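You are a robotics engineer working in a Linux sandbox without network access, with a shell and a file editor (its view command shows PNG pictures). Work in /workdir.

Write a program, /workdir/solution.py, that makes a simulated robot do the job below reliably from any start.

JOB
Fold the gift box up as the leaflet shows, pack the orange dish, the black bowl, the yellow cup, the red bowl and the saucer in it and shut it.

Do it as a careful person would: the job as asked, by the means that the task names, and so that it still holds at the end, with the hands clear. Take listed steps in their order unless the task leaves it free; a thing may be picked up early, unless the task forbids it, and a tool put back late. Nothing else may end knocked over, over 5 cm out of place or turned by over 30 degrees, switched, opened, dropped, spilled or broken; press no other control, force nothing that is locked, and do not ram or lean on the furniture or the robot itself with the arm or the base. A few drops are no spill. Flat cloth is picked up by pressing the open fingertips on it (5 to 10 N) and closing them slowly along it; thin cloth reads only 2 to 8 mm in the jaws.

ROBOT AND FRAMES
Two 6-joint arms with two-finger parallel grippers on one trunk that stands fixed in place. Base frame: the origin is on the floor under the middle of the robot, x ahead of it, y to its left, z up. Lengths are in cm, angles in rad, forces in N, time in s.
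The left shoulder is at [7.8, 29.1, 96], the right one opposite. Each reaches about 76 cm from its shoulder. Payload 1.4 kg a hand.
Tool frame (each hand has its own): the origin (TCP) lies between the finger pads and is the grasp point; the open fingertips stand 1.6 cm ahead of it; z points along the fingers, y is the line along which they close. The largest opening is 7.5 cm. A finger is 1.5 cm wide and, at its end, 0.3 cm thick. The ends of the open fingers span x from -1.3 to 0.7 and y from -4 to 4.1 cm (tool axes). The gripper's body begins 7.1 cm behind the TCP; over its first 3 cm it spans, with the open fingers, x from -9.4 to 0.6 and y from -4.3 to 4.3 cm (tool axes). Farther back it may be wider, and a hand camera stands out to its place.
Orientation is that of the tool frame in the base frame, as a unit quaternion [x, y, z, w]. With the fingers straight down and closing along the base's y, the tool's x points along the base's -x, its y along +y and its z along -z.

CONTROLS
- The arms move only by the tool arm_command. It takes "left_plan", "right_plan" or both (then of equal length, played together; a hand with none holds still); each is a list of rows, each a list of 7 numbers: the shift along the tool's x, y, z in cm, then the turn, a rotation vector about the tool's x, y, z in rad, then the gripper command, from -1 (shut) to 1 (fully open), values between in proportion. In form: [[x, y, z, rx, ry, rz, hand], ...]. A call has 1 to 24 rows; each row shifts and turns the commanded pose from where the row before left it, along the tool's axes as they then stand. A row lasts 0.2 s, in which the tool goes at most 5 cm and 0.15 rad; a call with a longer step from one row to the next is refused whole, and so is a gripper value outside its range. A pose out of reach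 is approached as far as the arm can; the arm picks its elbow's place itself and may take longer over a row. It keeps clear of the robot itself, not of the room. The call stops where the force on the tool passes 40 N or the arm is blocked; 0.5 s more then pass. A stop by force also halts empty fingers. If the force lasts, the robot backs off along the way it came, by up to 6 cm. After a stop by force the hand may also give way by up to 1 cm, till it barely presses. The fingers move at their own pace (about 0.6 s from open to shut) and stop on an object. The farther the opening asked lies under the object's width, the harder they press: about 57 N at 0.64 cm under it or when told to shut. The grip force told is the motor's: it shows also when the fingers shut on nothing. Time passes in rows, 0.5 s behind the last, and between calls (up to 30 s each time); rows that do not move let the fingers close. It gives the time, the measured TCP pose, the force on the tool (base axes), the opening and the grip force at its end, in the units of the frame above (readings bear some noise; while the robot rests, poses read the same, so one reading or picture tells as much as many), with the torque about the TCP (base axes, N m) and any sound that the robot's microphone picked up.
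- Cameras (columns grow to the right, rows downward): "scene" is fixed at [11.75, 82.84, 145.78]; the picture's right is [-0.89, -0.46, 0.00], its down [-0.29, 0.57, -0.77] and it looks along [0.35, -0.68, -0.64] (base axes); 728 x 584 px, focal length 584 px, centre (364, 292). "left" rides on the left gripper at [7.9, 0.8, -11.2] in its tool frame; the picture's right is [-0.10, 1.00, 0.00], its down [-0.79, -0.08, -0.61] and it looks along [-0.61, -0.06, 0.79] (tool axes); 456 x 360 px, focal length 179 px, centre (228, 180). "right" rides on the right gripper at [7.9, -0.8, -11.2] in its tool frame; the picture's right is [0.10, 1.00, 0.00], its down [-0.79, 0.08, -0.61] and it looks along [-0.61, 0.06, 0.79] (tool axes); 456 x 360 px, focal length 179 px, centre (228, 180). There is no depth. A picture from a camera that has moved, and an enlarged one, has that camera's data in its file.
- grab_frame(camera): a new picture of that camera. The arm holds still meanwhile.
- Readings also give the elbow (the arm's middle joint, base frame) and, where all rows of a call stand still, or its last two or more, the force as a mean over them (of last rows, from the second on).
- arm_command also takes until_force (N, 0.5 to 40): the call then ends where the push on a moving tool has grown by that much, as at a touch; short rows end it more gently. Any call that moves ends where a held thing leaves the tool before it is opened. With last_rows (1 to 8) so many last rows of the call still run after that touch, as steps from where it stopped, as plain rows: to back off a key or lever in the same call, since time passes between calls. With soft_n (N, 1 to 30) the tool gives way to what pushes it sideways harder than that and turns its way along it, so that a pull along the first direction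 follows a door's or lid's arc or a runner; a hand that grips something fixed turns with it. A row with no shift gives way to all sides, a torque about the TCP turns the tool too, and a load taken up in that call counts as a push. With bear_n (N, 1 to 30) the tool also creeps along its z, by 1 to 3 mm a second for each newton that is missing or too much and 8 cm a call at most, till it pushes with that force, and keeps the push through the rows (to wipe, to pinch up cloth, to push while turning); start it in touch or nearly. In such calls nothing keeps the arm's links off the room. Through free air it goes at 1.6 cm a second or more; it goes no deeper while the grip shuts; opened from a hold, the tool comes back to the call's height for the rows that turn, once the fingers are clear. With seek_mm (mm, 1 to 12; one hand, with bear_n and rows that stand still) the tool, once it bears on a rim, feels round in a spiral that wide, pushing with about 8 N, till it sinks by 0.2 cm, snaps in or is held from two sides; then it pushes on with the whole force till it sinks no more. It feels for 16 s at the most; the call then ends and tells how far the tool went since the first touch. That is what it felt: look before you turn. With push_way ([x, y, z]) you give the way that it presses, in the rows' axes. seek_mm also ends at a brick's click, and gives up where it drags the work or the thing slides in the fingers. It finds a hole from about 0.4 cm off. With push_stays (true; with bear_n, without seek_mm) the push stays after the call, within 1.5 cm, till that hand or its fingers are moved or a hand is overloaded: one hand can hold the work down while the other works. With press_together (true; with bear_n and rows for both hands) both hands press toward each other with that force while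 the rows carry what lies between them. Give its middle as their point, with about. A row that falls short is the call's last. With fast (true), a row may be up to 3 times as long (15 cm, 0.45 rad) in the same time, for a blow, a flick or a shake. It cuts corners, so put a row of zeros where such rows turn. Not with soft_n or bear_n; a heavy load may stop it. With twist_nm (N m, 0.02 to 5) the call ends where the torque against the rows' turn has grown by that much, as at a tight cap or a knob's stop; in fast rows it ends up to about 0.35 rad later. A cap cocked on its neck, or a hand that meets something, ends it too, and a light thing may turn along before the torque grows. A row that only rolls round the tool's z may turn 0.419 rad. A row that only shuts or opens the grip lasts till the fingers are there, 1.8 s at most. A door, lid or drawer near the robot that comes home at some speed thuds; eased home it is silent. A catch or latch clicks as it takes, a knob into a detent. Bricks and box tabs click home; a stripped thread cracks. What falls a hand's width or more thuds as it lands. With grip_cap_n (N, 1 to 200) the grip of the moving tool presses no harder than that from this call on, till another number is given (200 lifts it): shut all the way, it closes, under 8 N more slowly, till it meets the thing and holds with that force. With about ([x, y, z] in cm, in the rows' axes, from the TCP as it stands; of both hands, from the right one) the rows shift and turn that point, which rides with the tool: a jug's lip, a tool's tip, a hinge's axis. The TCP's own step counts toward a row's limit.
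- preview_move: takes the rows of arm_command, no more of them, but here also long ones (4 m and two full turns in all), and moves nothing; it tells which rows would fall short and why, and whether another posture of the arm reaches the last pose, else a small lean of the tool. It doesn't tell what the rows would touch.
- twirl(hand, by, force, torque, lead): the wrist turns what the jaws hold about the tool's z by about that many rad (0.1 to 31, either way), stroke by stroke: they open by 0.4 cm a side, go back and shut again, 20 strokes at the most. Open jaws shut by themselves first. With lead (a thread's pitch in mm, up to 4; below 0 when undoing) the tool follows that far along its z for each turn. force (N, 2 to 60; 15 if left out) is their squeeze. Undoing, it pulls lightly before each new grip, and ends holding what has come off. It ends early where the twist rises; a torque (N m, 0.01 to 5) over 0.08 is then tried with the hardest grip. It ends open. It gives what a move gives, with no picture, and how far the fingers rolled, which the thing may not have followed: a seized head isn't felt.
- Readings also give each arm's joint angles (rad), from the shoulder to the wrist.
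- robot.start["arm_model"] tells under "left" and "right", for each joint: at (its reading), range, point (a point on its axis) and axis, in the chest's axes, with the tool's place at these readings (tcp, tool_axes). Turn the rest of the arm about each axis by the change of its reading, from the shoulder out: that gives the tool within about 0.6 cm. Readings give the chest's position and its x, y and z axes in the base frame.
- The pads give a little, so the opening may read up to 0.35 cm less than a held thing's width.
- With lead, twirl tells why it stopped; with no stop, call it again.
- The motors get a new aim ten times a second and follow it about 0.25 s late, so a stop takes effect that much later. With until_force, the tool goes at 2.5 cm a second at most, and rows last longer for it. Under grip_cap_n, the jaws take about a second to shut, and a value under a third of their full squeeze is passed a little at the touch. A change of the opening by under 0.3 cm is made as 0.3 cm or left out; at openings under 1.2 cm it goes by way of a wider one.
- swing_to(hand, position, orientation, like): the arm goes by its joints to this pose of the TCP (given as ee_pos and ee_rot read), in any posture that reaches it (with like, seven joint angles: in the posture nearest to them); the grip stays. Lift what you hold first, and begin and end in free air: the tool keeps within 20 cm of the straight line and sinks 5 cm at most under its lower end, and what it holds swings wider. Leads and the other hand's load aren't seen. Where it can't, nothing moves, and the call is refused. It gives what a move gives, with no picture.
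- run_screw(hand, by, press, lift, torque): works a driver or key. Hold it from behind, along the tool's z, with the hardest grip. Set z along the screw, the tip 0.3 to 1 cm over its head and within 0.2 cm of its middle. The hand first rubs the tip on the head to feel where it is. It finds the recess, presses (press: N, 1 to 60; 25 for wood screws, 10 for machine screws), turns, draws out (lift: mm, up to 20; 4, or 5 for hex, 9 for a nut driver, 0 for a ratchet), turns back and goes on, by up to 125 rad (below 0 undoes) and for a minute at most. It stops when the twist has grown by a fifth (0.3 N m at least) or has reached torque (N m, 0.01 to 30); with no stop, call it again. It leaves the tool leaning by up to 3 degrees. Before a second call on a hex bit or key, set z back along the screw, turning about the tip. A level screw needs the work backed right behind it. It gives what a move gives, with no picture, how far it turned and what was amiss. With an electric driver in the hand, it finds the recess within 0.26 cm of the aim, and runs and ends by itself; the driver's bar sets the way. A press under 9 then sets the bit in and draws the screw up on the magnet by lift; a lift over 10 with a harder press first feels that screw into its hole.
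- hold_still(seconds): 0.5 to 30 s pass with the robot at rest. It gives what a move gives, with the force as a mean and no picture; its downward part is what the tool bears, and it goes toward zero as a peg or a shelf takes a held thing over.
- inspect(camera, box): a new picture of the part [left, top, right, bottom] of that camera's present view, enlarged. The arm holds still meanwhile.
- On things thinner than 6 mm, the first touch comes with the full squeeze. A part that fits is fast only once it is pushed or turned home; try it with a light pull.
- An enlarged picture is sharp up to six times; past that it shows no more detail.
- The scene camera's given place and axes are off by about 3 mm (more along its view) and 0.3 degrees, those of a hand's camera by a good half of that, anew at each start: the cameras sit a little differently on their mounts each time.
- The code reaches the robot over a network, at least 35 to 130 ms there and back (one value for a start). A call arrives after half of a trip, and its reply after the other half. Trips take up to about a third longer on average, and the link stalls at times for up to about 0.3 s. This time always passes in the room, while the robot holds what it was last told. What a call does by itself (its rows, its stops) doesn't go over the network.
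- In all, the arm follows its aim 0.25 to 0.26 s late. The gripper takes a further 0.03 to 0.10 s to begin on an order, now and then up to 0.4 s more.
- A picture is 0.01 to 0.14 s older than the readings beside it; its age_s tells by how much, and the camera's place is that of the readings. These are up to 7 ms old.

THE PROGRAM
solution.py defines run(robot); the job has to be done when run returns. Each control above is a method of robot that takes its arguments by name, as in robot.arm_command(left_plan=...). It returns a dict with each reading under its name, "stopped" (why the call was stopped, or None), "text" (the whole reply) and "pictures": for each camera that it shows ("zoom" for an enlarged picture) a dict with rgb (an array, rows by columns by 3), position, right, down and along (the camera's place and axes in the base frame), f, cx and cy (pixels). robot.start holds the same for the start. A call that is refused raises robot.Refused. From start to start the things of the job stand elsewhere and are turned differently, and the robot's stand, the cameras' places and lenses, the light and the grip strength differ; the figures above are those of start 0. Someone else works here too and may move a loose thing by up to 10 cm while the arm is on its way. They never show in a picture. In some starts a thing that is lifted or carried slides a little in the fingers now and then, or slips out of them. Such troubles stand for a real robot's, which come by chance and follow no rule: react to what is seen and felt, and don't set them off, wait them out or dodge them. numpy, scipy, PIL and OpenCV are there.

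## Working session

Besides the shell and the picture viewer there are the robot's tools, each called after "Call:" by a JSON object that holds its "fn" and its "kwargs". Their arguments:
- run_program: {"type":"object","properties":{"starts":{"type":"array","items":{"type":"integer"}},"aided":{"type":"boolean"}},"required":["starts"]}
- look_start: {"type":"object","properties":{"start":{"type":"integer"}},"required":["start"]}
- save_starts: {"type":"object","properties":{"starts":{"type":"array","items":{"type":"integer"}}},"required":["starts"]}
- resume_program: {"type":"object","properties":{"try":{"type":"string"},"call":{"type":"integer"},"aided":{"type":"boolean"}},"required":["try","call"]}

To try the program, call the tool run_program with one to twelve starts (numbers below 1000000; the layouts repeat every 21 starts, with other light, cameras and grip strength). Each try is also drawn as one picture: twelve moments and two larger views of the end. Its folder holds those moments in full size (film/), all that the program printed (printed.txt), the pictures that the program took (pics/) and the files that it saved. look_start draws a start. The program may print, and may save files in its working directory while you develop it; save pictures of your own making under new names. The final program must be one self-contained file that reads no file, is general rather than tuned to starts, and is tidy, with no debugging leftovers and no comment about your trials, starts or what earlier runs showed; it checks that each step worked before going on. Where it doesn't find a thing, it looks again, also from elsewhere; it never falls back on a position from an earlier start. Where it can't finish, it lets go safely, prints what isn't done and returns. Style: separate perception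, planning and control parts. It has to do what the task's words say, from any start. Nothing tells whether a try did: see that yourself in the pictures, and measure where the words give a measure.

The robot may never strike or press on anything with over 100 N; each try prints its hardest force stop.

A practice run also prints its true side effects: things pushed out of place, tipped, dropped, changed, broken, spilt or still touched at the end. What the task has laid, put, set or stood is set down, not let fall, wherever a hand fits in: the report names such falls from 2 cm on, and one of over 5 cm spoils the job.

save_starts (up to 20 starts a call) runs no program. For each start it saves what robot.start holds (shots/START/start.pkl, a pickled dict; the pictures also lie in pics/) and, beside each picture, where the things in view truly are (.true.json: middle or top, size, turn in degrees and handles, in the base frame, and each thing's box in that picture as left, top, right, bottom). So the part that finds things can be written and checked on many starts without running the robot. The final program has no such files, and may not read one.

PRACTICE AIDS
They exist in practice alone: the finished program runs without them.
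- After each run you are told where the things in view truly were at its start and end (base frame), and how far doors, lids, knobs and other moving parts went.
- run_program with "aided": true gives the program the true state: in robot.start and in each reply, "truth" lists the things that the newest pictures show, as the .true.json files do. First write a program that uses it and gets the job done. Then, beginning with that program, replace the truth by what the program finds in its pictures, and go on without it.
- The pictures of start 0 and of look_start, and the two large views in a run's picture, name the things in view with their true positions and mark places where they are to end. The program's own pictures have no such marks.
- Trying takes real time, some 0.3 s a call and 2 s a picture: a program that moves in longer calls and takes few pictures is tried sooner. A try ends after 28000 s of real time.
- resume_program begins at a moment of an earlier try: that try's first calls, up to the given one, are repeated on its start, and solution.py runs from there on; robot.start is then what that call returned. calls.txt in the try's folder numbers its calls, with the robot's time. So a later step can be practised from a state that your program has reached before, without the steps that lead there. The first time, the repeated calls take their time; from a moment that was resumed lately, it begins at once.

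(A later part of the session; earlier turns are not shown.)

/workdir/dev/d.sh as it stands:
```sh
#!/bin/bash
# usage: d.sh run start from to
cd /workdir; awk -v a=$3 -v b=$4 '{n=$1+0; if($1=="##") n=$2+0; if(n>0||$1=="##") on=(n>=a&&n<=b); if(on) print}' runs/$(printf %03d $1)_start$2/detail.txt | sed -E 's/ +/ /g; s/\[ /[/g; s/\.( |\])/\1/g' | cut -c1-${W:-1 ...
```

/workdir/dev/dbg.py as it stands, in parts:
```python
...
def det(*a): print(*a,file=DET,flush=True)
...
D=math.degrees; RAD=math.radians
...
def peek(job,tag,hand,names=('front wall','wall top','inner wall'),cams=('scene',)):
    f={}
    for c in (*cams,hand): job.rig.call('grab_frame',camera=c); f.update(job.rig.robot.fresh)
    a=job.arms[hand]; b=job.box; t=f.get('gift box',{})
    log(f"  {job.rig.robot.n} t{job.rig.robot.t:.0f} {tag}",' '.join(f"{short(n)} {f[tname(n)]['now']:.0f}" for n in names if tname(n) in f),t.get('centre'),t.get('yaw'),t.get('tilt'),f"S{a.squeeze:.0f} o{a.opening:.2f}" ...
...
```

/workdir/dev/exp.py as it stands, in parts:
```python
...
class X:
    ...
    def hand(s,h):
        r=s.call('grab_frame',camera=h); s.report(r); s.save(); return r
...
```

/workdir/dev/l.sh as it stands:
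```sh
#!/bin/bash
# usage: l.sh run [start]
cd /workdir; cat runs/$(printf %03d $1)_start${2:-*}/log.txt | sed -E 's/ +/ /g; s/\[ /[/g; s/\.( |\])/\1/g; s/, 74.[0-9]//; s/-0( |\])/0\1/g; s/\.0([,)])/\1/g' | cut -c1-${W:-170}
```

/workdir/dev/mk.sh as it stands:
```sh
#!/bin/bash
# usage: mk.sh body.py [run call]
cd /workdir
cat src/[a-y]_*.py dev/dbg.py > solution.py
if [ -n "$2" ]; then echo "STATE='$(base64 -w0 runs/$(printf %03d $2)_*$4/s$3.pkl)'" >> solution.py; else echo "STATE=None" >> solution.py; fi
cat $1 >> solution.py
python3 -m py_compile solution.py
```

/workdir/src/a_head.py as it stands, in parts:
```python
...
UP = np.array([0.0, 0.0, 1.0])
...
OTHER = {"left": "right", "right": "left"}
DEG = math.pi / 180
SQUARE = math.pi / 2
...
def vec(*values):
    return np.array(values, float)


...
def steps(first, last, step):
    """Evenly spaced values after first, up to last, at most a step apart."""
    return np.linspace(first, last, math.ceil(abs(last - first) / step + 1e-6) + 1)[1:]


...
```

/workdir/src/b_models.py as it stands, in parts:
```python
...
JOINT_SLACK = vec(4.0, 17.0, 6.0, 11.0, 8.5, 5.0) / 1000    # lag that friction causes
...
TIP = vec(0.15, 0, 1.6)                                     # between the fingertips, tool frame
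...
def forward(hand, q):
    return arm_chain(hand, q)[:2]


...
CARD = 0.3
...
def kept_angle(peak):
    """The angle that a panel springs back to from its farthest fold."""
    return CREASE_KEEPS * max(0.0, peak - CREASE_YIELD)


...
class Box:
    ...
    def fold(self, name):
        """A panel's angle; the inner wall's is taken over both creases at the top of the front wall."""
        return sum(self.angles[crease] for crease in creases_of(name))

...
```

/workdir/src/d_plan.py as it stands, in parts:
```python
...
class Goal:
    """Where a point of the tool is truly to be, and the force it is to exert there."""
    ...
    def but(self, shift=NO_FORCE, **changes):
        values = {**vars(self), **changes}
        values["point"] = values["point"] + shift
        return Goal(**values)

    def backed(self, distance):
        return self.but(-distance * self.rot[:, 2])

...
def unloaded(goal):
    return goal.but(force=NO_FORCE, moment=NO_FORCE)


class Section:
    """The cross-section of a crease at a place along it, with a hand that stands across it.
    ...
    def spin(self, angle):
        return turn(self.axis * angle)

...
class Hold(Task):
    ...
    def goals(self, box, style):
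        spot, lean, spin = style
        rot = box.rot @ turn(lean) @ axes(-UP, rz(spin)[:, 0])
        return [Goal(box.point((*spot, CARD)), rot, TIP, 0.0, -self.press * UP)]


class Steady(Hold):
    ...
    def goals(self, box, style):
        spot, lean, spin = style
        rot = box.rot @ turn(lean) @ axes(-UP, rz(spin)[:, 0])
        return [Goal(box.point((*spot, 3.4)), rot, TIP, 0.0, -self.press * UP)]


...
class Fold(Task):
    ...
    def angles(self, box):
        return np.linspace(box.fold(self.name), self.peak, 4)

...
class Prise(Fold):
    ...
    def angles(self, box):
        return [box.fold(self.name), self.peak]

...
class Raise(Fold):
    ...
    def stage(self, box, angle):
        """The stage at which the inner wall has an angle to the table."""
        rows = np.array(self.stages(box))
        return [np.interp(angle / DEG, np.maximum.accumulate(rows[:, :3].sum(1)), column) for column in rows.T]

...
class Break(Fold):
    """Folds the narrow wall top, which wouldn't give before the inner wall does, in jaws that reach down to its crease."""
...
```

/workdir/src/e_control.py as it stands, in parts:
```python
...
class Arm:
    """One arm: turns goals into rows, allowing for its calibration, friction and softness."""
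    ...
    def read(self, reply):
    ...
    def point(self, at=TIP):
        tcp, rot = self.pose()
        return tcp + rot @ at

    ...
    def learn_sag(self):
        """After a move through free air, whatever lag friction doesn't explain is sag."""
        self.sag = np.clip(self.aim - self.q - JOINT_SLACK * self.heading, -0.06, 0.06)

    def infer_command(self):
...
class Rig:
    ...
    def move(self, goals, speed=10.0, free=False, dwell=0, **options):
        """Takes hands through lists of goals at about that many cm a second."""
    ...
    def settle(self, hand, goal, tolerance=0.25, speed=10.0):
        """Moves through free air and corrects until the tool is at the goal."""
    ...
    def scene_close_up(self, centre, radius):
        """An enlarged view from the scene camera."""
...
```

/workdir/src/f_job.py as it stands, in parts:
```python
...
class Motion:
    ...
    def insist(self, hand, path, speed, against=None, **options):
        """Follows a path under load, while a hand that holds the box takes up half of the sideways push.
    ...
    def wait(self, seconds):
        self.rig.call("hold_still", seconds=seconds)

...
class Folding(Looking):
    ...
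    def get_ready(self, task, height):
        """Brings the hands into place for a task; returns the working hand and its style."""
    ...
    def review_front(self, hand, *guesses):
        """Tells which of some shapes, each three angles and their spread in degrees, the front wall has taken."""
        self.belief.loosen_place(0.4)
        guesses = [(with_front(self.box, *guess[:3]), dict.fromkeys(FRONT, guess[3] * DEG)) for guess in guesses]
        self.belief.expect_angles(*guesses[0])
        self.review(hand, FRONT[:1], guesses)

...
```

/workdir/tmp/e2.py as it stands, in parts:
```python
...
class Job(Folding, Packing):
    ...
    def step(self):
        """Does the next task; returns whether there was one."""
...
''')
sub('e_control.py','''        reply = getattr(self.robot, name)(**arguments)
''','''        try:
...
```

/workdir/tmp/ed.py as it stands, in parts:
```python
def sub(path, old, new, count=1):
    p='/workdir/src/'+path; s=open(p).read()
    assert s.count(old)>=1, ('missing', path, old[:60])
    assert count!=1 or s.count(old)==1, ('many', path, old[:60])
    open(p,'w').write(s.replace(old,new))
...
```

```bash
cd /workdir && (dev/d.sh 71 1 36 89; dev/d.sh 71 1 301 408;  dev/d.sh 71 1 428 481) | grep -vE "look|Prise.*s [0-9]|Slide|prise the" | sed -E 's/ goal / g/; s/ drot / r/; s/\[//g; s/\]/,/g' | cut -c1-100
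```

```text
## 36 Prise iw r(0.0,1.0,0.2,0.8) None
 41 r at -0.3 -14.5 0.1, g-0 -14 0.4, r-1 0 -0, F -0 0 -2, o 6.19 0.1 1.5 0.05 W3
 45 r at 0.1 -13.7 0.1, g0.2 -13.6 0.4, r-0 0 0, F -0 -0 -1, o 6.19 0.4 1.8 0.06 W4
 46 r at 0.3 -13.6 0.2, g0.2 -13.6 0.4, r0 -0 -0, F -0 1 -16, o 6.19 0.1 6.1 0.18 W19
 47 r at 0.2 -14.7 0.2, g-0 -14.6 0.4, r-0 -1 0, F -1 2 -13, o 4.19 4.0 3.8 0.11 W13
 48 r at -0.1 -14.7 0.1, g0.2 -14.7 0.2, r0 1 1, F 0 2 -16, o 3.75 0.1 3.6 0.04 W18
 49 r at 0.3 -15.1 4.3, g0.2 -14.7 4.2, r-0 -0 0, F -0 1 1, o 6.09 0.3 0.7 0.02 W3
## 50 Prise iw r(-1.5,1.0,0.2,0.8) None
 56 r at 1.2 -14.3 0.1, g1.5 -14 0.4, r-1 1 -0, F 0 0 -2, o 6.09 0.5 1.7 0.05 W4
 60 r at 1.8 -14 0.1, g1.8 -13.8 0.4, r-1 0 0, F -0 1 -5, o 6.1 0.8 1.5 0.04 W3
 61 r at 1.9 -13.8 0.2, g1.8 -13.8 0.4, r-0 -0 -0, F -0 2 -17, o 6.08 0.0 5.8 0.17 W20
 62 r at 1.8 -14.7 0.1, g1.5 -14.6 0.4, r-0 -1 0, F -1 2 -15, o 4.19 4.9 3.6 0.09 W13
 63 r at 1.4 -14.7 0.1, g1.8 -14.6 0.2, r-0 1 1, F 0 2 -19, o 3.74 0.0 3.8 0.05 W20
 64 r at 2.2 -14.6 4.3, g1.8 -14.7 4.2, r0 -1 1, F -0 0 -2, o 6.1 0.1 0.7 0.02 W2
## 65 Prise iw r(1.5,1.0,0.2,0.8) None
 71 r at -1.6 -14.3 0.1, g-1.5 -14 0.4, r-1 1 -0, F -0 1 -3, o 6.1 0.2 1.5 0.05 W5
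 72 r at -1.6 -14 0.2, g-1.5 -14 0.4, r-0 0 -0, F -0 1 -16, o 6.1 0.1 5.5 0.17 W19
 73 r at -1.7 -14.7 0.1, g-1.5 -14.6 0.4, r-0 -0 -0, F -0 2 -15, o 4.28 7.3 3.2 0.09 W14
 74 r at -1.9 -14.8 0.4, g-1.7 -14.7 0.2, r-0 1 0, F 0 2 -18, o 4.2 14.2 3.5 0.04 W21
 75 r at -2.1 -14.8 0.6, g-1.7 -14.6 0.2, r-1 1 0, F 0 -1 -15, o 4.2 14.1 4.7 0.10 W19
 77 r at -1.3 -15 4.3, g-1.7 -14.7 4.2, r-1 -1 1, F -1 1 -2, o 6.09 0.1 0.8 0.02 W5
## 78 Prise fs l(-5.8,1.0,0.0,0.8) None
 84 l at 7.6 5.8 0.3, g7.7 5.8 0.3, r-0 -0 -0, F -0 0 -2, o 6.5 0.0 2.3 0.04 W7
 85 l at 7.7 5.7 0.4, g7.7 5.8 0.3, r-0 -0 0, F -2 0 -19, o 6.5 0.0 8.8 0.17 W21
 86 l at 8.5 5.7 0.4, g8.3 5.8 0.3, r-0 -1 -0, F -3 0 -18, o 4.54 8.8 9.7 0.23 W18
 87 l at 8.4 5.7 0.4, g8.5 5.7 0.5, r-1 0 -0, F -3 0 -16, o 4.53 14.4 11.0 0.33 W16
 88 STOP row 15 (left hand): the arm was blocked (hand on so
 l dev -7.5 4.1 -7.2, 11.2 0.35 W2 15 15
## 301 Prise nw l(-0.4,-1.0,0.0,0.8) None
 307 l at -7.3 21.7 0.3, g-7.2 21.6 0.3, r0 -0 0, F 0 0 -2, o 5.59 0.1 1.1 0.02 W5
 308 l at -7.6 21.6 0.3, g-7.2 21.6 0.3, r-0 0 0, F 2 -0 -20, o 5.56 0.0 4.1 0.12 W17
 309 l at -8.2 21.6 0.4, g-7.8 21.6 0.3, r-0 -0 -0, F 2 1 -14, o 3.67 3.9 1.9 0.07 W13
 310 l at -8.4 21.8 0.2, g-8.2 21.6 0.5, r0 -0 0, F 3 0 -15, o 3.23 0.1 4.2 0.14 W20
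 311 l at -8 21.5 4.5, g-8.3 21.6 4.4, r-0 -1 0, F -0 0 2, o 5.54 0.0 1.0 0.05 W4
## 312 Prise nw l(1.4,-1.0,0.0,0.8) None
 317 l at -7.3 23.4 0.4, g-7.2 23.4 0.4, r-0 0 -0, F 0 0 -3, o 5.52 0.1 1.4 0.02 W6
 318 l at -7.4 23.4 0.4, g-7.2 23.4 0.4, r-0 0 0, F 2 -1 -21, o 5.5 0.0 4.3 0.12 W20
 319 l at -8.2 23.4 0.4, g-7.8 23.4 0.4, r-0 0 -0, F 3 0 -17, o 3.7 5.7 1.9 0.06 W13
 320 l at -8.3 23.4 0.2, g-8.2 23.4 0.5, r-0 0 -0, F 3 0 -16, o 3.17 0.0 4.4 0.14 W22
 321 l at -7.8 23.2 4.2, g-8.2 23.4 4.5, r-0 -0 -0, F -0 0 -1, o 5.46 0.2 0.9 0.05 W4
## 322 Prise nw l(1.4,1.0,0.0,0.8) None
 330 l at -7.4 23.4 0.3, g-7.2 23.4 0.4, r0 1 -0, F 1 1 -6, o 5.74 0.2 1.3 0.03 W11
 331 l at -7.3 23.4 0.4, g-7.2 23.4 0.4, r1 0 -0, F 2 1 -22, o 5.76 0.4 4.0 0.13 W22
 332 l at -8.1 23.4 0.3, g-7.8 23.4 0.4, r-0 1 0, F 2 -0 -16, o 3.69 7.7 2.2 0.08 W17
 333 l at -8.1 23.5 0.2, g-8.1 23.4 0.4, r1 0 -0, F 1 1 -21, o 2.95 0.1 4.5 0.16 W21
 334 l at -8.2 23.3 4.1, g-8.2 23.4 4.4, r0 0 -0, F -0 0 -1, o 5.47 0.1 0.9 0.04 W2
 340 r at -3.8 -8.2 3.5, g-4 -8.3 3.4, r0 -0 0, F -0 0 -4, o 0.87 51.7 0.6 0.02 W6
 341 r at -0.4 -12.8 3.4, g-0.3 -12.7 3.4, r-0 -0 -0, F 1 -1 -1, o 0.87 51.2 0.7 0.04 W6
 342 r at -0.3 -12.7 3.4, g-0.3 -12.5 3.4, r-0 -0 -0, F 1 -1 -1, o 0.87 50.8 0.1 0.02 W6
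## 344 Prise nw l(3.2,-1.0,0.0,0.8) None
 351 l at -7.5 25.4 0.3, g-7.3 25.2 0.4, r0 0 0, F 1 -1 -5, o 5.69 0.1 1.7 0.03 W8
 352 l at -7.8 25.3 0.3, g-7.3 25.2 0.4, r-1 1 0, F 2 -1 -23, o 5.69 0.7 4.9 0.15 W22
 353 l at -8.2 25.3 0.4, g-7.9 25.2 0.4, r-1 0 0, F 3 0 -19, o 3.67 7.5 2.7 0.08 W15
 354 l at -8.3 25.4 0.2, g-8.2 25.3 0.5, r-0 0 1, F 2 -0 -18, o 3.23 0.0 4.0 0.12 W21
 355 l at -8.3 25 4.1, g-8.2 25.3 4.4, r-1 1 0, F -0 1 1, o 5.46 0.1 0.7 0.04 W2
## 357 Prise nw l(3.2,1.0,0.0,0.8) None
 364 l at -7.3 25.4 0.3, g-7.3 25.2 0.4, r-0 0 0, F -0 -1 -1, o 5.74 0.0 1.0 0.04 W7
 365 l at -7.3 25.5 0.4, g-7.3 25.2 0.4, r0 0 0, F 1 -1 -15, o 5.73 0.0 3.7 0.12 W20
 366 STOP row 5 (left hand): the force on the tool passed its
 l dev -0.5 -1.7 -1.8, 2.5 0.10 W1 5 8
 376 r at -4 -8.5 3.4, g-4 -8.3 3.4, r-0 0 0, F -0 0 -3, o 0.89 50.7 0.7 0.01 W5
 377 r at 0.4 -8.8 3.3, g0.5 -8.8 3.4, r-0 0 -0, F 1 -0 -4, o 0.89 51.0 0.5 0.03 W5
 378 r at 0.6 -8.8 3.3, g0.6 -8.7 3.4, r-0 0 -0, F 1 -0 -3, o 0.89 51.2 0.5 0.02 W6
## 380 Prise nw l(-0.4,1.0,0.0,0.8) None
 387 l at -7.3 21.5 0.4, g-7.3 21.6 0.3, r0 0 -0, F 1 1 -6, o 5.69 0.1 1.3 0.03 W9
 388 l at -7.2 21.5 0.4, g-7.3 21.6 0.3, r0 0 -0, F 2 0 -19, o 5.67 0.0 3.9 0.10 W24
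 389 STOP row 5 (left hand): the force on the tool passed its
 l dev -0.8 -0.5 -2.2, 2.4 0.04 W1 5 8
## 396 Prise nw l(-0.4,1.0,0.2,0.8) None
 402 l at -7.2 21.6 0.4, g-7.2 21.6 0.4, r-0 0 0, F 0 0 -3, o 5.69 0.1 2.0 0.07 W8
 403 l at -7.2 21.5 0.4, g-7.2 21.6 0.4, r-0 0 -0, F 1 0 -17, o 5.69 0.0 5.3 0.17 W24
 404 l at -8.2 21.6 0.4, g-7.8 21.6 0.4, r-1 1 0, F 3 0 -16, o 3.78 13.1 2.7 0.07 W17
 405 l at -8.4 21.7 0.5, g-8.2 21.6 0.5, r0 1 0, F 2 0 -18, o 3.76 13.0 3.2 0.07 W22
 406 l at -8.2 21.7 0.6, g-8 21.6 0.5, r0 1 -0, F -1 0 -14, o 3.76 12.7 4.5 0.11 W16
 408 l at -8.5 21.6 4.4, g-8.1 21.6 4.5, r-1 1 0, F 1 1 1, o 5.49 0.0 0.9 0.03 W3
## 428 Prise Fw l(-1.4,-1.0,0.0,0.8) None
 434 l at 7.2 23.4 0.3, g7.3 23.4 0.3, r0 -0 -0, F -0 0 -4, o 5.62 0.1 1.5 0.03 W7
 435 l at 7.3 23.5 0.3, g7.3 23.4 0.3, r0 0 0, F -2 -0 -19, o 5.62 0.1 6.6 0.11 W21
 436 l at 8.2 23.2 0.3, g7.9 23.4 0.4, r0 -1 -0, F -3 1 -24, o 3.74 9.5 7.2 0.16 W19
 437 l at 8 23.3 0.3, g8.2 23.2 0.4, r-0 1 0, F -2 -0 -17, o 3.0 0.1 7.8 0.23 W16
 438 l at 8.3 23.6 4.5, g8.2 23.2 4.4, r1 -0 0, F -0 -1 -0, o 5.5 0.1 1.4 0.02 W4
## 442 Prise Fw l(0.4,-1.0,0.0,0.8) None
 447 l at 6.9 21.7 0.3, g7.2 21.6 0.3, r0 1 -0, F -0 0 -6, o 5.59 0.1 1.8 0.02 W13
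 451 l at 7.4 21.6 0.3, g7.5 21.6 0.3, r-0 0 0, F -0 -0 -2, o 5.59 0.1 1.8 0.03 W7
 452 l at 7.4 21.6 0.3, g7.5 21.6 0.3, r0 0 -0, F -1 -0 -18, o 5.59 0.2 7.0 0.11 W21
 453 STOP row 5 (left hand): the force on the tool passed its
 l dev -4.4 -0.1 -6.6, 8.0 0.18 W3 5 8
 464 r at -4.1 -8.5 3.3, g-4 -8.3 3.4, r-0 0 0, F 0 0 -1, o 0.89 50.8 1.1 0.01 W5
 465 r at -9.1 -6.4 3.2, g-9.1 -6.4 3.4, r0 -0 0, F -1 0 -2, o 0.89 51.3 2.2 0.03 W5
 466 r at -9.2 -6.5 3.3, g-9.1 -6.3 3.4, r0 0 0, F -1 1 -1, o 0.89 51.1 2.2 0.05 W3
## 468 Prise Fw l(0.4,1.0,0.0,0.8) None
 475 l at 7 21.7 0.2, g7.3 21.6 0.3, r0 0 -0, F -0 0 -2, o 5.7 0.1 1.8 0.05 W8
 476 l at 7.1 21.7 0.3, g7.3 21.6 0.3, r0 1 -0, F -2 -0 -20, o 5.65 0.1 6.9 0.16 W21
 477 l at 7.9 21.5 0.3, g7.9 21.6 0.3, r0 0 0, F -3 -0 -20, o 3.84 14.5 7.8 0.21 W21
 478 l at 7.8 21.5 0.2, g7.9 21.5 0.3, r-0 0 0, F -2 -0 -19, o 3.83 14.4 10.0 0.32 W17
 479 l at 7.9 21.5 0.4, g7.8 21.5 0.4, r-0 0 1, F -2 1 -10, o 3.83 14.6 10.5 0.34 W20
 481 l at 7.9 21.9 4.2, g7.9 21.5 4.4, r0 0 1, F 0 -1 -1, o 5.47 0.0 1.6 0.02 W4
```

```bash
cd /workdir && cat tmp/ed.py && python3 - <<'E'
import sys; sys.path.insert(0,'tmp')
from ed import *
sub('e_control.py','''        """After a move through free air, whatever lag friction doesn't explain is sag."""
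        self.sag = np.clip(self.aim - self.q - JOINT_SLACK * self.heading, -0.06, 0.06)
''','''        """After a move through free air, the lag that friction doesn't explain is sag; if it is far too
        much for that, the robot's commanded pose isn't where it was taken to be."""
        lag = self.aim - self.q - JOINT_SLACK * self.heading
        if np.abs(lag).max() < 0.05:
            self.sag = lag
        else:
            self.aim = self.aim - lag + self.sag
            self.aim_pose = forward(self.hand, self.aim)
''')
E
cat >> dev/dbg.py <<'E'
_learn=Arm.learn_sag
def learn(self):
    lag=self.aim-self.q-JOINT_SLACK*self.heading
    if abs(lag).max()>0.04: det(f'  {JOB.rig.robot.n} RESYNC' if abs(lag).max()>=0.05 else f'  {JOB.rig.robot.n} bigsag',self.hand[0],(lag*1000).round())
    _learn(self)
Arm.learn_sag=learn
E
dev/d.sh 71 11 315 326 | grep -v look; dev/d.sh 71 10 338 351 | grep -v look;  dev/d.sh 71 1 264 276 | grep -v look
```

```text
def sub(path, old, new, count=1):
    p='/workdir/src/'+path; s=open(p).read()
    assert s.count(old)>=1, ('missing', path, old[:60])
    assert count!=1 or s.count(old)==1, ('many', path, old[:60])
    open(p,'w').write(s.replace(old,new))
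def between(path, first, last, new):
    """replace from the start of `first` up to (not including) `last`"""
    p='/workdir/src/'+path; s=open(p).read()
    assert s.count(first)==1, ('first', s.count(first), first[:60])
    i=s.index(first); j=s.index(last,i+len(first)) if last else len(s)
    open(p,'w').write(s[:i]+new+s[j:])
## 315 Break iw r(1.5,1.0,0.3) None
 322 r at [-1.6 -11.7 4 ] goal [-1.5 -12 3.9] drot [-0 0 0] F [0 -0 -0] o 1.3 0.1 2.1 0.09 W5
 323 r at [-1.4 -11.5 4.1] goal [-1.5 -12 3.9] drot [0 -0 1] F [0 -0 -1] o 0.26 53.6 1.4 0.07 W3
 324 r at [-1.4 -10.6 4.6] goal [-1.5 -12.4 3.5] drot [3 -1 3] F [1 -3 -5] o 0.24 53.3 2.3 0.05 W13
 326 r at [-3.7 -9.1 10.3] goal [-3.9 -9.5 10 ] drot [1 -0 1] F [1 -1 -2] o 2.38 0.0 2.4 0.10 W2
315 Break iw r(1.5,1.0,0.3) 30s 44,7,17(e0.5) fw 47/49 wt 41±5/40 iw 17±6/18 
## 338 Break iw r(1.5,1.0,0.2) None
 347 r at [-1.3 -12.3 4 ] goal [-1.5 -12.2 3.7] drot [-0 -1 -0] F [-0 0 -0] o 1.29 0.1 0.8 0.04 W3
 348 r at [-1.2 -12.2 4 ] goal [-1.5 -12.2 3.7] drot [-0 -1 -0] F [0 0 -1] o 0.2 56.1 0.7 0.02 W1
 349 r at [-1.3 -11.8 3.6] goal [-1.5 -12.4 3.4] drot [2 -0 -0] F [1 -2 -5] o 0.2 56.1 0.8 0.01 W8
 351 r at [-2.5 -10.4 10.8] goal [-2.7 -10.4 10.3] drot [1 0 0] F [0 -0 -3] o 2.41 0.1 1.7 0.04 W4
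338 Break iw r(1.5,1.0,0.2) 35s 43,-3,7(e0.3) fw 43/44 wt 37±5/27 iw 12±5/24 
## 264 Break iw r(0.0,1.0,0.3) None
 272 r at [-0.4 -11.7 3.9] goal [0 -11.9 4 ] drot [0 1 1] F [-0 -2 3] o 1.3 0.1 0.9 0.02 W4
 273 r at [0.1 -11.5 4.3] goal [0 -11.9 4 ] drot [1 -0 0] F [0 -0 -1] o 0.27 51.3 1.3 0.04 W1
 274 r at [-0.3 -12.2 3.4] goal [-0 -12.4 3.5] drot [1 0 0] F [0 -1 -4] o 0.26 50.5 1.3 0.02 W11
 276 r at [-2.5 -9.5 10 ] goal [-2.4 -9.6 10.1] drot [0 0 1] F [0 0 1] o 2.44 0.1 1.6 0.04 W3
264 Break iw r(0.0,1.0,0.3) 33s 38,0,-3(e0.6) fw 44/46 wt 49±5/47 iw 24±6/18 
```

```bash
cd /workdir && cat > tmp/x5.py <<'E'
P=dict(depth=0.55,M=26,front=30,tilt=45)
def goal(self, box, style, angle):
    shape = self.shape(box, angle)
    crease = Section(shape, "wall top", *style)
    part=min(1.0, (angle - box.fold("inner wall")) / (10 * DEG))
    moment = P['M'] * part
    depth=np.interp(angle/DEG,(40,80),(P['depth'],0.15))
    return Goal(crease.origin + CARD / 2 * crease.up - depth * crease.out + crease.corner * UP,
                crease.spin(angle - SQUARE) @ crease.upright, TIP - crease.outer * 0.3, 0.0,
                -moment / 5.1 / math.cos(shape.fold("front wall")) * UP, moment * crease.axis)
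Break.goal=goal
def break_top(self, task):
    hand, style = self.get_ready(task, 8)
    arm=self.arms[hand]
    box, first = self.box, self.box.fold("inner wall")
    astride = task.astride(box, style, first, 2.2)
    self.rig.move({hand: [astride.backed(6.5)]}, 8, free=True)
    self.rig.settle(hand, astride.backed(1.5), 0.15, 8)
    self.insist(hand, [astride.backed(1.5).but(opening=1.3), astride.but(opening=1.3)], 4, dwell=1, grip_cap_n=200)
    peek(self,'in',hand)
    self.insist(hand, [task.goal(box, style, first)], 4, dwell=3)
    peek(self,'shut',hand)
    offset=np.zeros(3)
    marks=[first,(first+task.peak)/2,task.peak,task.peak,task.peak]
    for a,b in zip(marks,marks[1:]):
        path=[task.goal(box, style, angle).but(offset) for angle in steps(a, b, 4 * DEG)]
        self.insist(hand, path, 5, dwell=1)
        peek(self,f'{D(b):.0f}',hand)
        offset+=(task.goal(box,style,b).point-arm.point(path[-1].at))*vec(.5,.5,1.2)
    self.wait(5)
    peek(self,'held',hand)
    rest = first + kept_angle(task.peak - first)
    path = [unloaded(task.goal(box, style, angle)) for angle in steps(task.peak, rest, 5 * DEG)]
    path += [task.astride(box, style, rest, opening) for opening in steps(0.6, 2.4, 0.45)]
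    self.insist(hand, path + [path[-1].backed(7)], 7)
    self.review_front(hand, (50, 55, 20, 8), (50, 15, 50, 8))
Job.SKILLS[Break]=break_top
def main(job):
    Break.FRONT=P['front']*DEG; Break.TILT=P['tilt']*DEG
    for _ in range(5):
        job.step()
        if job.belief.locked or job.planner.attempts['tuck the inner wall']: break
E
dev/mk.sh tmp/x5.py 71 338 start10
```

```text
(no output)
```

Call:
{"fn": "resume_program", "kwargs": {"try": "071_start10", "call": 338, "aided": true}}

```text
start 10: the program ran to its end; ended at 881 s after 48 calls; force stops 1, the hardest at 40 N; side effects: none; picture: runs/073_start10/film.png
truly, at the start (base frame, cm): gift box middle [40.1, -16.2, 74.1], turned 5.0 degrees; orange dish middle [41.8, -42.2, 74.9], turned -41.0 degrees; gift box inside top [40.1, -16.0, 74.3], turned 5.0 degrees; black bowl middle [30.1, -39.9, 75.0], turned -173.0 degrees; yellow cup middle [54.6, -53.0, 75.1], turned 9.0 degrees; red bowl middle [59.4, 13.5, 75.0], turned -95.0 degrees; saucer middle [48.7, 35.3, 74.8], turned -85.0 degrees; gift box lid flap middle [37.4, 15.9, 74.1], turned to 0.0 degrees (shut 90.0, open 0.0); gift box left front ear middle [30.4, -28.3, 74.1], turned to -0.0 degrees (shut 90.0, open 0.0); gift box left lid wing middle [28.6, 5.2, 74.1], turned to 0.0 degrees (shut 90.0, open 0.0); gift box lid middle [38.3, 5.7, 74.1], turned to 0.0 degrees (shut 90.0, open 0.0); gift box inner wall middle [41.5, -33.1, 74.1], turned to -0.0 degrees (shut 90.0, open 0.0); gift box right lid wing middle [47.9, 6.8, 74.1], turned to 0.0 degrees (shut 90.0, open 0.0); gift box wall top middle [41.3, -30.3, 74.1], turned to -0.0 degrees (shut 90.0, open 0.0); gift box front wall middle [41.0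, -27.4, 74.1], turned to -0.0 degrees (shut 90.0, open 0.0)
truly, at the end (base frame, cm): gift box middle [43.3, -3.5, 74.2], turned 6.0 degrees; orange dish middle [41.8, -42.2, 74.9], turned -41.0 degrees; gift box inside top [43.2, -3.4, 74.3], turned 6.0 degrees; black bowl middle [30.1, -39.9, 75.0], turned -173.0 degrees; yellow cup middle [54.6, -53.0, 75.1], turned 9.0 degrees; red bowl middle [59.4, 13.5, 75.0], turned -95.0 degrees; saucer middle [64.4, 45.6, 74.8], turned -84.0 degrees; gift box inner wall middle [44.4, -13.6, 80.8], turned to 23.1 degrees (shut 90.0, open 0.0); gift box wall top middle [44.5, -15.2, 78.5], turned to 53.0 degrees (shut 90.0, open 0.0); gift box front wall middle [44.4, -13.7, 76.2], turned to 51.7 degrees (shut 90.0, open 0.0); gift box right front ear middle [49.6, -11.4, 77.0], turned to 85.5 degrees (shut 90.0, open 0.0); gift box left front ear middle [38.7, -12.7, 77.0], turned to 85.2 degrees (shut 90.0, open 0.0); gift box lid middle [40.8, 18.3, 74.1], turned to 0.0 degrees (shut 90.0, open 0.0); gift box back wall middle [42.0, 7.6, 74.2], turned to -0.0 degrees (shut 90.0, open 0.0); gift box right back ear middle [47.8, 5.6, 77.0], turned to 84.9 degrees (shut 90.0, open 0.0); gift box left back ear middle [36.8, 4.4, 77.0], turned to 84.3 degrees (shut 90.0, open 0.0)
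truly, parts that move: gift box lid flap turns from 90 (shut) to 0 (open) degrees: 0 at the start, 0 to 0.4 on the way, 0.2 at the end; gift box left front ear turns from 90 (shut) to 0 (open) degrees: -0 at the start, -11.6 to 147.3 on the way, 85.2 at the end; gift box left lid wing turns from 90 (shut) to 0 (open) degrees: 0 at the start, 0 to 0.4 on the way, 0.3 at the end; gift box lid turns from 90 (shut) to 0 (open) degrees: 0 at the start, -0.5 to 4.8 on the way, 0 at the end; gift box inner wall turns from 90 (shut) to 0 (open) degrees: -0 at the start, -0 to 41.4 on the way, 23.1 at the end; gift box right lid wing turns from 90 (shut) to 0 (open) degrees: 0 at the start, 0 to 0.5 on the way, 0.4 at the end; gift box wall top turns from 90 (shut) to 0 (open) degrees: -0 at the start, -0.5 to 89.9 on the way, 53 at the end; gift box front wall turns from 90 (shut) to 0 (open) degrees: -0 at the start, -0.6 to 91.7 on the way, 51.7 at the end
```

```bash
cd /workdir; dev/l.sh 73
```

```text
 349 t817 in fw 41 wt 1 iw 22 [42.8, -3.2] 7.0 0 S0 o1.29 [-1.2 -12.1 3.5] [-1.5 -11.9 3.4] [0 0 -1]
 352 t818 shut fw 41 wt 10 iw 16 [42.7, -3.2] 8.0 0 S56 o0.27 [-1.2 -12 3.6] [-1.5 -11.9 3.4] [0 0 -1]
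 355 t822 64 fw 32 wt 61 iw 16 [42.8, -3.1] 7.0 1 S56 o0.27 [-1.2 -12.3 3 ] [-1.5 -12.1 3.6] [-1 -1 -6]
 358 t825 105 fw 33 wt 87 iw 14 [43.1, -3.1] 5.0 0 S56 o0.26 [-1.4 -12.1 2.9] [-1.7 -12.8 3.5] [0 -1 -4]
 361 t826 105 fw 31 wt 90 iw 14 [43.1, -3.1] 5.0 0 S56 o0.26 [-1.4 -12.4 2.6] [-1.7 -13.2 3.4] [0 -1 -4]
 364 t828 105 fw 32 wt 90 iw 13 [43.1, -3.2] 5.0 0 S56 o0.26 [-1.4 -12.4 2.7] [-1.8 -13.5 3.7] [0 -3 -5]
 367 t833 held fw 32 wt 90 iw 12 [43.1, -3.2] 5.0 0 S56 o0.26 [-1.4 -12.4 2.7] [-1.8 -13.5 3.7] [0 -2 -5]
338 Break iw r(1.5,1,0.2) 40s 43,-3,6(e0.4) fw 44/45 wt 53±5/52 iw 17±6/17 
369 Tuck iw r(0,1,0) 43s 43,-3,6(e0.3) fw 90/52 wt 76±3/53 iw 103±3/23 nofit[386]
end 386 t881 wall 115
```

```bash
cd /workdir && dev/d.sh 73 10 369 390; grep -n "def recognise" -A32 src/c_see.py; grep -n "def update" -A62 src/c_see.py
```

```text
 369 look hand sh0.89/124/1 43,-3,6(e0.4) fw 44/45 wt 53±5/52 iw 17±6/17 ns 79/81 fs 76/77
 369 look hand sh0.85/127/1 43,-3,6(e0.5) fw 52/45 wt 16±6/52 iw 49±5/17 ns 79/81 fs 76/77
## 369 Tuck iw r(0.0,1.0,0.0) ((0, 17), array([0., 0., 0]), np.float64(3.141592653589793))
 371 look hand sh0.93/174/5 43,-3,6(e0.3) fw 44/45 wt 53±5/52 iw 17±6/17 ns 79 fs 76
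 374 l at [0.1 16.9 0.2] goal [-0 17 0.3] drot [0 -0 -0] F [-0 -0 -17] o 0.0 42.0 4.7 0.10 W17
 376 look hand sh0.95/195/6 43,-3,6(e0.3) fw 45/45 wt 53±5/52 iw 16±5/17 ns 79 fs 76
 379 r at [-0 -7 5.4] goal [-0 -7.8 2.4] drot [3 1 -0] F [1 1 -22] o 1.16 6.9 4.7 0.09 W19
 379 l at [0.1 17 0.2] goal [-0 17 0.3] drot [-0 -0 0] F [-0 0 -14] o 0.0 41.7 3.4 0.07 W13
 380 r at [-0.1 -7.1 5.4] goal [-0 -7.8 2.4] drot [2 0 0] F [1 1 -22] o 0.0 38.0 4.5 0.07 W18
 380 l at [0.1 16.9 0.2] goal [-0 17 0.3] drot [-0 -0 -0] F [-0 0 -15] o 0.0 41.9 4.5 0.11 W16
 381 r at [-0.1 -7.1 5 ] goal [-0 -6.4 1 ] drot [-1 1 0] F [1 3 -23] o 2.45 0.0 4.4 0.02 W20
 381 l at [0 17 0.2] goal [-0 17 0.3] drot [-0 -0 -0] F [-0 0 -16] o 0.0 41.5 3.2 0.08 W10
 383 r at [-0 -8.2 5.2] goal [-0 -7.8 1 ] drot [-0 1 -0] F [1 3 -20] o 0.0 40.9 2.3 0.05 W13
 383 l at [0 17 0.2] goal [-0 17 0.3] drot [-0 -0 -0] F [-0 0 -16] o 0.0 41.4 3.2 0.08 W10
 384 r at [-0.1 -7.7 9 ] goal [-0 -7.8 9 ] drot [1 1 -1] F [-0 -0 -5] o 2.64 0.1 2.0 0.05 W4
 384 l at [0.1 17 0.2] goal [-0 17 0.3] drot [-0 -0 -0] F [0 0 -16] o 0.0 41.6 3.1 0.07 W11
 386 look hand sh0.78/114/6 43,-3,6(e0.3) fw 90/52 wt 76±3/53 iw 103±3/23 ns 79 fs 76
 386 NOFIT hand sh0.64/103/27 43,-3,6(e0.3) fw 52±8/52 wt 51±8/53 iw 43±8/23 ns 79 fs 76
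369 Tuck iw r(0.0,1.0,0.0) 43s 43,-3,6(e0.3) fw 90/52 wt 76±3/53 iw 103±3/23 nofit[386]
end 386 t881 wall 115
424:    def recognise(self, view, guesses):
425-        """Takes in a picture under the best of several guesses, each a box with the spreads of some creases."""
426-        before, results = (self.mean, self.cov), []
427-        for guess in guesses:
428-            self.mean, self.cov = before[0].copy(), before[1].copy()
429-            self.expect_angles(*guess)
430-            if self.update(view):
431-                results.append(self.last_fit)
432-        if results:
433-            self.last_fit = max(results, key=lambda fit: fit.merit)
434-        self.mean, self.cov = (self.last_fit.mean, self.last_fit.cov) if results else before
435-        view.correct(self.mean)
436-        return bool(results)
437-
438-    def find_again(self, view):
439-        """Takes in a picture that shows the box clearly, though some way from where it was believed to be."""
440-        before = self.mean.copy(), self.cov.copy()
441-        self.loosen_place(5.0)
442-        if self.update(view, 0.8) and self.last_fit.matched >= 70:
443-            return True
444-        self.mean, self.cov = before
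445-        view.correct(self.mean)
446-        return False
403:    def update(self, view, least_share=0.7):
404-        """Takes in a picture.  Where it doesn't show the box as believed, nothing changes."""
405-        prior, fits = self.mean.copy(), []
406-        for seed in range(4):
407-            self.mean = prior.copy()
408-            if seed:
409-                self.search(view, seed)
410-            fits.append(self.attempt(view, prior, (0.8, 0.8, 1.3, 0.5)[seed]))
411-            if fits[-1].share > 0.88 and fits[-1].surprise < 25 and (seed or fits[-1].matched > 120):
412-                break
413-        best = self.last_fit = max(fits, key=lambda fit: fit.merit)
414-        good = best.matched >= 30 and best.share >= least_share and best.surprise < 80
415-        self.mean, self.cov = (best.mean, best.cov) if good else (prior, self.cov)
416-        view.correct(self.mean)
417-        return good
418-
419-    def expect_angles(self, box, spreads):
420-        """Starts some creases anew from those of a box."""
421-        for name, spread in spreads.items():
422-            self.expect(name, box.angles[name], spread)
423-
424-    def recognise(self, view, guesses):
425-        """Takes in a picture under the best of several guesses, each a box with the spreads of some creases."""
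426-        before, results = (self.mean, self.cov), []
427-        for guess in guesses:
428-            self.mean, self.cov = before[0].copy(), before[1].copy()
429-            self.expect_angles(*guess)
430-            if self.update(view):
431-                results.append(self.last_fit)
432-        if results:
433-            self.last_fit = max(results, key=lambda fit: fit.merit)
434-        self.mean, self.cov = (self.last_fit.mean, self.last_fit.cov) if results else before
435-        view.correct(self.mean)
436-        return bool(results)
437-
438-    def find_again(self, view):
439-        """Takes in a picture that shows the box clearly, though some way from where it was believed to be."""
440-        before = self.mean.copy(), self.cov.copy()
441-        self.loosen_place(5.0)
442-        if self.update(view, 0.8) and self.last_fit.matched >= 70:
443-            return True
444-        self.mean, self.cov = before
445-        view.correct(self.mean)
446-        return False
```

```bash
cd /workdir && python3 - <<'E'
s=open('tmp/x5.py').read()
s=s.replace("    peek(self,'in',hand)\n","").replace("    peek(self,'shut',hand)\n","").replace("        peek(self,f'{D(b):.0f}',hand)\n","")
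s=s.replace("def main(job):",'''def snap(job):
    v=job.rig.scene_close_up(job.box.point((0,-8,5)),11); cv2.imwrite(f'o{job.rig.robot.n:04d}.jpg',v.rgb[...,::-1])
def tuck(self, task):
    hand, style = self.get_ready(task, 5)
    holder, box = self.arms[OTHER[hand]].goal, self.box
    self.rig.settle(hand, unloaded(task.goals(box, style)[0]), 0.4, 8)
    first, *_, last = task.angles(box)
    marks=[first,*(vec(135,155,172,192,215,240)*DEG),last]
    for a,b in zip(marks,marks[1:]):
        path = [task.goal(box, style, angle) for angle in steps(a, b, 4 * DEG)]
        self.insist(hand, path, 5, holder, grip_cap_n=200)
        peek(self,f'{D(b):.0f} {np.round(task.stage(box,b)[:3])}',hand); snap(self)
Job.SKILLS[Tuck]=tuck
def main(job):''')
open('tmp/x6.py','w').write(s)
E
dev/mk.sh tmp/x6.py 71 338 start10
```

```text
(no output)
```

Call:
{"fn": "resume_program", "kwargs": {"try": "071_start10", "call": 338, "aided": true}}

```text
start 10: the program ran to its end; ended at 864 s after 52 calls; force stops 0; side effects: market roll is still touched; market inner is still touched; market lid is still touched; picture: runs/074_start10/film.png
truly, at the start (base frame, cm): gift box middle [40.1, -16.2, 74.1], turned 5.0 degrees; orange dish middle [41.8, -42.2, 74.9], turned -41.0 degrees; gift box inside top [40.1, -16.0, 74.3], turned 5.0 degrees; black bowl middle [30.1, -39.9, 75.0], turned -173.0 degrees; yellow cup middle [54.6, -53.0, 75.1], turned 9.0 degrees; red bowl middle [59.4, 13.5, 75.0], turned -95.0 degrees; saucer middle [48.7, 35.3, 74.8], turned -85.0 degrees; gift box lid flap middle [37.4, 15.9, 74.1], turned to 0.0 degrees (shut 90.0, open 0.0); gift box left front ear middle [30.4, -28.3, 74.1], turned to -0.0 degrees (shut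 90.0, open 0.0); gift box left lid wing middle [28.6, 5.2, 74.1], turned to 0.0 degrees (shut 90.0, open 0.0); gift box lid middle [38.3, 5.7, 74.1], turned to 0.0 degrees (shut 90.0, open 0.0); gift box inner wall middle [41.5, -33.1, 74.1], turned to -0.0 degrees (shut 90.0, open 0.0); gift box right lid wing middle [47.9, 6.8, 74.1], turned to 0.0 degrees (shut 90.0, open 0.0); gift box wall top middle [41.3, -30.3, 74.1], turned to -0.0 degrees (shut 90.0, open 0.0); gift box front wall middle [41.0, -27.4, 74.1], turned to -0.0 degrees (shut 90.0, open 0.0)
truly, at the end (base frame, cm): gift box middle [42.7, -3.6, 74.1], turned 8.0 degrees; orange dish middle [41.8, -42.2, 74.9], turned -41.0 degrees; gift box inside top [42.6, -3.5, 74.3], turned 8.0 degrees; black bowl middle [30.1, -39.9, 75.0], turned -173.0 degrees; yellow cup middle [54.6, -53.0, 75.1], turned 9.0 degrees; red bowl middle [59.4, 13.5, 75.0], turned -95.0 degrees; saucer middle [64.4, 45.6, 74.8], turned -84.0 degrees; gift box wall top middle [43.9, -11.8, 79.4], turned to 71.6 degrees (shut 90.0, open 0.0); gift box inner wall middle [43.5, -9.0, 79.1], turned to 26.8 degrees (shut 90.0, open 0.0); gift box front wall middle [43.9, -12.2, 76.7], turned to 90.4 degrees (shut 90.0, open 0.0); gift box lid middle [39.4, 18.1, 74.1], turned to 0.1 degrees (shut 90.0, open 0.0); gift box back wall middle [41.0, 7.5, 74.1], turned to -0.1 degrees (shut 90.0, open 0.0); gift box right front ear middle [49.2, -10.8, 76.9], turned to 95.5 degrees (shut 90.0, open 0.0); gift box left front ear middle [38.4, -11.9, 76.8], turned to 105.3 degrees (shut 90.0, open 0.0); gift box right back ear middle [46.8, 5.7, 76.9], turned to 84.9 degrees (shut 90.0, open 0.0); gift box left back ear middle [36.1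, 4.1, 76.8], turned to 84.3 degrees (shut 90.0, open 0.0)
truly, parts that move: gift box lid flap turns from 90 (shut) to 0 (open) degrees: 0 at the start, 0 to 0.2 on the way, 0.2 at the end; gift box left front ear turns from 90 (shut) to 0 (open) degrees: -0 at the start, -0 to 108.7 on the way, 105.3 at the end; gift box left lid wing turns from 90 (shut) to 0 (open) degrees: 0 at the start, 0 to 0.3 on the way, 0.3 at the end; gift box lid turns from 90 (shut) to 0 (open) degrees: 0 at the start, 0 to 0.1 on the way, 0.1 at the end; gift box inner wall turns from 90 (shut) to 0 (open) degrees: -0 at the start, -0 to 42.6 on the way, 26.8 at the end; gift box right lid wing turns from 90 (shut) to 0 (open) degrees: 0 at the start, 0 to 0.4 on the way, 0.4 at the end; gift box wall top turns from 90 (shut) to 0 (open) degrees: -0 at the start, -0 to 88.7 on the way, 71.6 at the end; gift box front wall turns from 90 (shut) to 0 (open) degrees: -0 at the start, -0 to 91.8 on the way, 90.4 at the end
```

```bash
cd /workdir; dev/l.sh 74
```

```text
 353 t831 held fw 33 wt 89 iw 14 [42.5, -3.4] 9.0 0 S56 o0.26 [-1.4 -12.5 2.7] [-1.7 -14 1.6] [2 -5 -11]
338 Break iw r(1.5,1,0.2) 38s 42,-3,8(e0.4) fw 43/44 wt 55±5/50 iw 18±6/17 
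 365 t851 135 [56 58 21] fw 57 wt 53 iw 22 [42.6, -3.7] 8.0 0 S0 o5.58 [-0.2 -9.1 7.2] [0 -9.6 7.2] [0 0 0]
 369 t853 155 [69 62 25] fw 66 wt 59 iw 24 [42.6, -3.7] 8.0 0 S0 o5.58 [-0.1 -7.1 7.1] [0 -7.8 6.8] [0 1 0]
 373 t854 172 [78 66 28] fw 75 wt 62 iw 26 [42.6, -3.7] 8.0 0 S1 o5.58 [-0.2 -5.8 6.5] [0 -6.5 6.1] [0 1 -1]
 377 t856 192 [86 74 32] fw 87 wt 59 iw 29 [42.6, -3.7] 8.0 0 S2 o3.60 [-0.1 -5.4 5.8] [0 -5.6 5 ] [0 4 -6]
 381 t859 215 [89 83 43] fw 92 wt 57 iw 35 [42.6, -3.7] 8.0 0 S7 o3.43 [-0.1 -5.2 5.4] [0 -5.6 3.8] [1 4 -11]
 385 t861 240 [90 91 59] fw 92 wt 54 iw 43 [42.6, -3.6] 8.0 0 S18 o2.87 [-0.1 -5.7 5.3] [0 -6.4 2.8] [1 3 -16]
 389 t864 270 [90 85 95] fw 90 wt 72 iw 27 [42.7, -3.6] 8.0 0 S5 o1.04 [0.2 -7.2 5.3] [0 -7.8 2.4] [1 1 -21]
355 Tuck iw r(0,1,0) 28s 42,-3,8(e0.3) fw 43/90 wt 54±5/72 iw 18±6/27 nfe 87/105 ffe 87/96 
end 390 t864 wall 95
```

```bash
cd /workdir && W=105 dev/l.sh 71 10 | grep -vE "^ *!|STOP|dev" | sed -n 2,26p; dev/d.sh 71 10 150 340 | grep -E "^ *[0-9]+ look" | grep -oE "^ *[0-9]+|(ns|fs) [0-9±]+/[0-9]+" | tr '\n' ' ' | cut -c1-900
```

```text
0 Prise ns r(0,1,0,0.8) 60s 40,-16,5(e0.4) ns 19±3/18 
13 Bend ns r(0,-1,0) 33s 41,-16,5(e0.3) ns 43/40 
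26 Drag box r(2.1) 28s 38,-4,1(e0.5) want [38 -4 0] yaw/1.0 
40 Bend ns l(5.8,1,0) 24s 38,-4,1(e0.4) ns 63/63 
50 Prise iw r(0,1,0,0.8) 32s 38,-5,1(e0.4) iw 14/17 
62 Prise fs r(5.8,1,0,0.8) 27s 38,-5,0(e0.3) fs 12±3/22 
74 Prise fs r(0,1,0.2,0.8) 28s 38,-5,1(e0.2) fs 38/38 
87 Bend fs r(5.8,1,0) 20s 37,-5,-0(e0.3) fs 63/63 
95 Flatten fs r(0,1,0,0.5) 22s 35,-4,-1(e0.1) fs 76/79 
103 Drag box r(2.1) 28s 38,-4,0(e0.4) want [38 -4 0] yaw/0.0 
117 Flatten fs l(0,-1,0,0.6) 29s 36,-4,-1(e0.2) fs 81/84 
128 Drag box r(2.1) 22s 40,-4,0(e0.5) want [41 -4 0] yaw/0.0 
141 Flatten ns l(0,1,0.3,0.5) 12s 40,-4,1(e0.5) ns 62/62 
150 Flatten ns r(0,-1,-0.3,0.5) 30s 41,-4,1(e0.4) ns 76/78 
161 Flatten ns l(0,1,0.5,0.5) 28s 42,-4,2(e0.3) ns 78/81 
171 Drag box r(2.1) 25s 38,-8,-1(e0.4) want [38 -8 0] yaw/-1.0 
185 Flatten ns r(0,-1,-0.2,0.5) 33s 39,-8,-0(e0.4) ns 81/84 
196 Swing nfe r(0.7,1,1.6) 50s 38,-8,-0(e0.3) nfe 86/85 
217 Swing ffe r(-0.7,1,-1.2) 33s 39,-8,-0(e0.4) ffe 93/86 
230 Swing nbe l(-0.7,-1,-1.4) 34s 39,-8,0(e0.2) nbe 85/86 
246 Park saucer l(0,0.7) 36s 39,-8,0(e0.2) at [25.3 53.4 0 ] want [26.4 53.5] true [25.8 53.1 0.8] tilt 0
266 Drag box r(5.2) 33s 38,5,-5(e0.7) ffe 92/85 want [38 8 -10] yaw/-5.0 
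280 Swing fbe l(0.7,-1,1.4) 34s 39,5,-6(e0.5) ffe 92/85 fbe 86/85 
294 Raise iw r(1.5,1,0) 30s 39,5,-6(e0.3) fw 45/44 wt 3±5/1 iw 21±5/23 
308 Break iw l(1.5,1,0.3) 6s 39,5,-6(e0.3) fw 45/44 wt 3±5/1 iw 21±5 
 150 ns 62/62 fs 81/84  153 ns 62/62 fs 81/84  161 ns 76/78 fs 81/84  164 ns 76/78 fs 81/84  171 ns 78/81 fs 81/84  173 ns 78/81 fs 81/84  177  185  189 ns 78/80 fs 81/84  196 ns 81/84 fs 81/83  200 ns 81/84 fs 81/83  204  212 ns 83/80  213 ns 83/80  217 ns 82/80 fs 81/83  220 ns 83/80  224  230 fs 77/80  232  238 fs 77/80  245 ns 81/81 fs 77/80  246 ns 81/81 fs 77/80  268 ns 81/81 fs 77/80  273 ns 80/81 fs 77/80  280 ns 79/81 fs 77/80  283 ns 80/81  287 ns 80/81  293 fs 75/77  294 fs 75/77  296 ns 79/81 fs 75/77  301 ns 80/81 fs 75/77  308 ns 79/81 fs 75/77  308 ns 79/81 fs 75/77  311 ns 79/81 fs 75/77  312 ns 79/81 fs 76/77  314 ns 79/81 fs 76/77  316 ns 79/81 fs 76/77  318 ns 79/81 fs 76/77  321 ns 79/81 fs 76/77  323 ns 79/81 fs 76/77  325 ns 79/81 fs 76/77  327  331 fs 76/77  338 fs 76/77 
```

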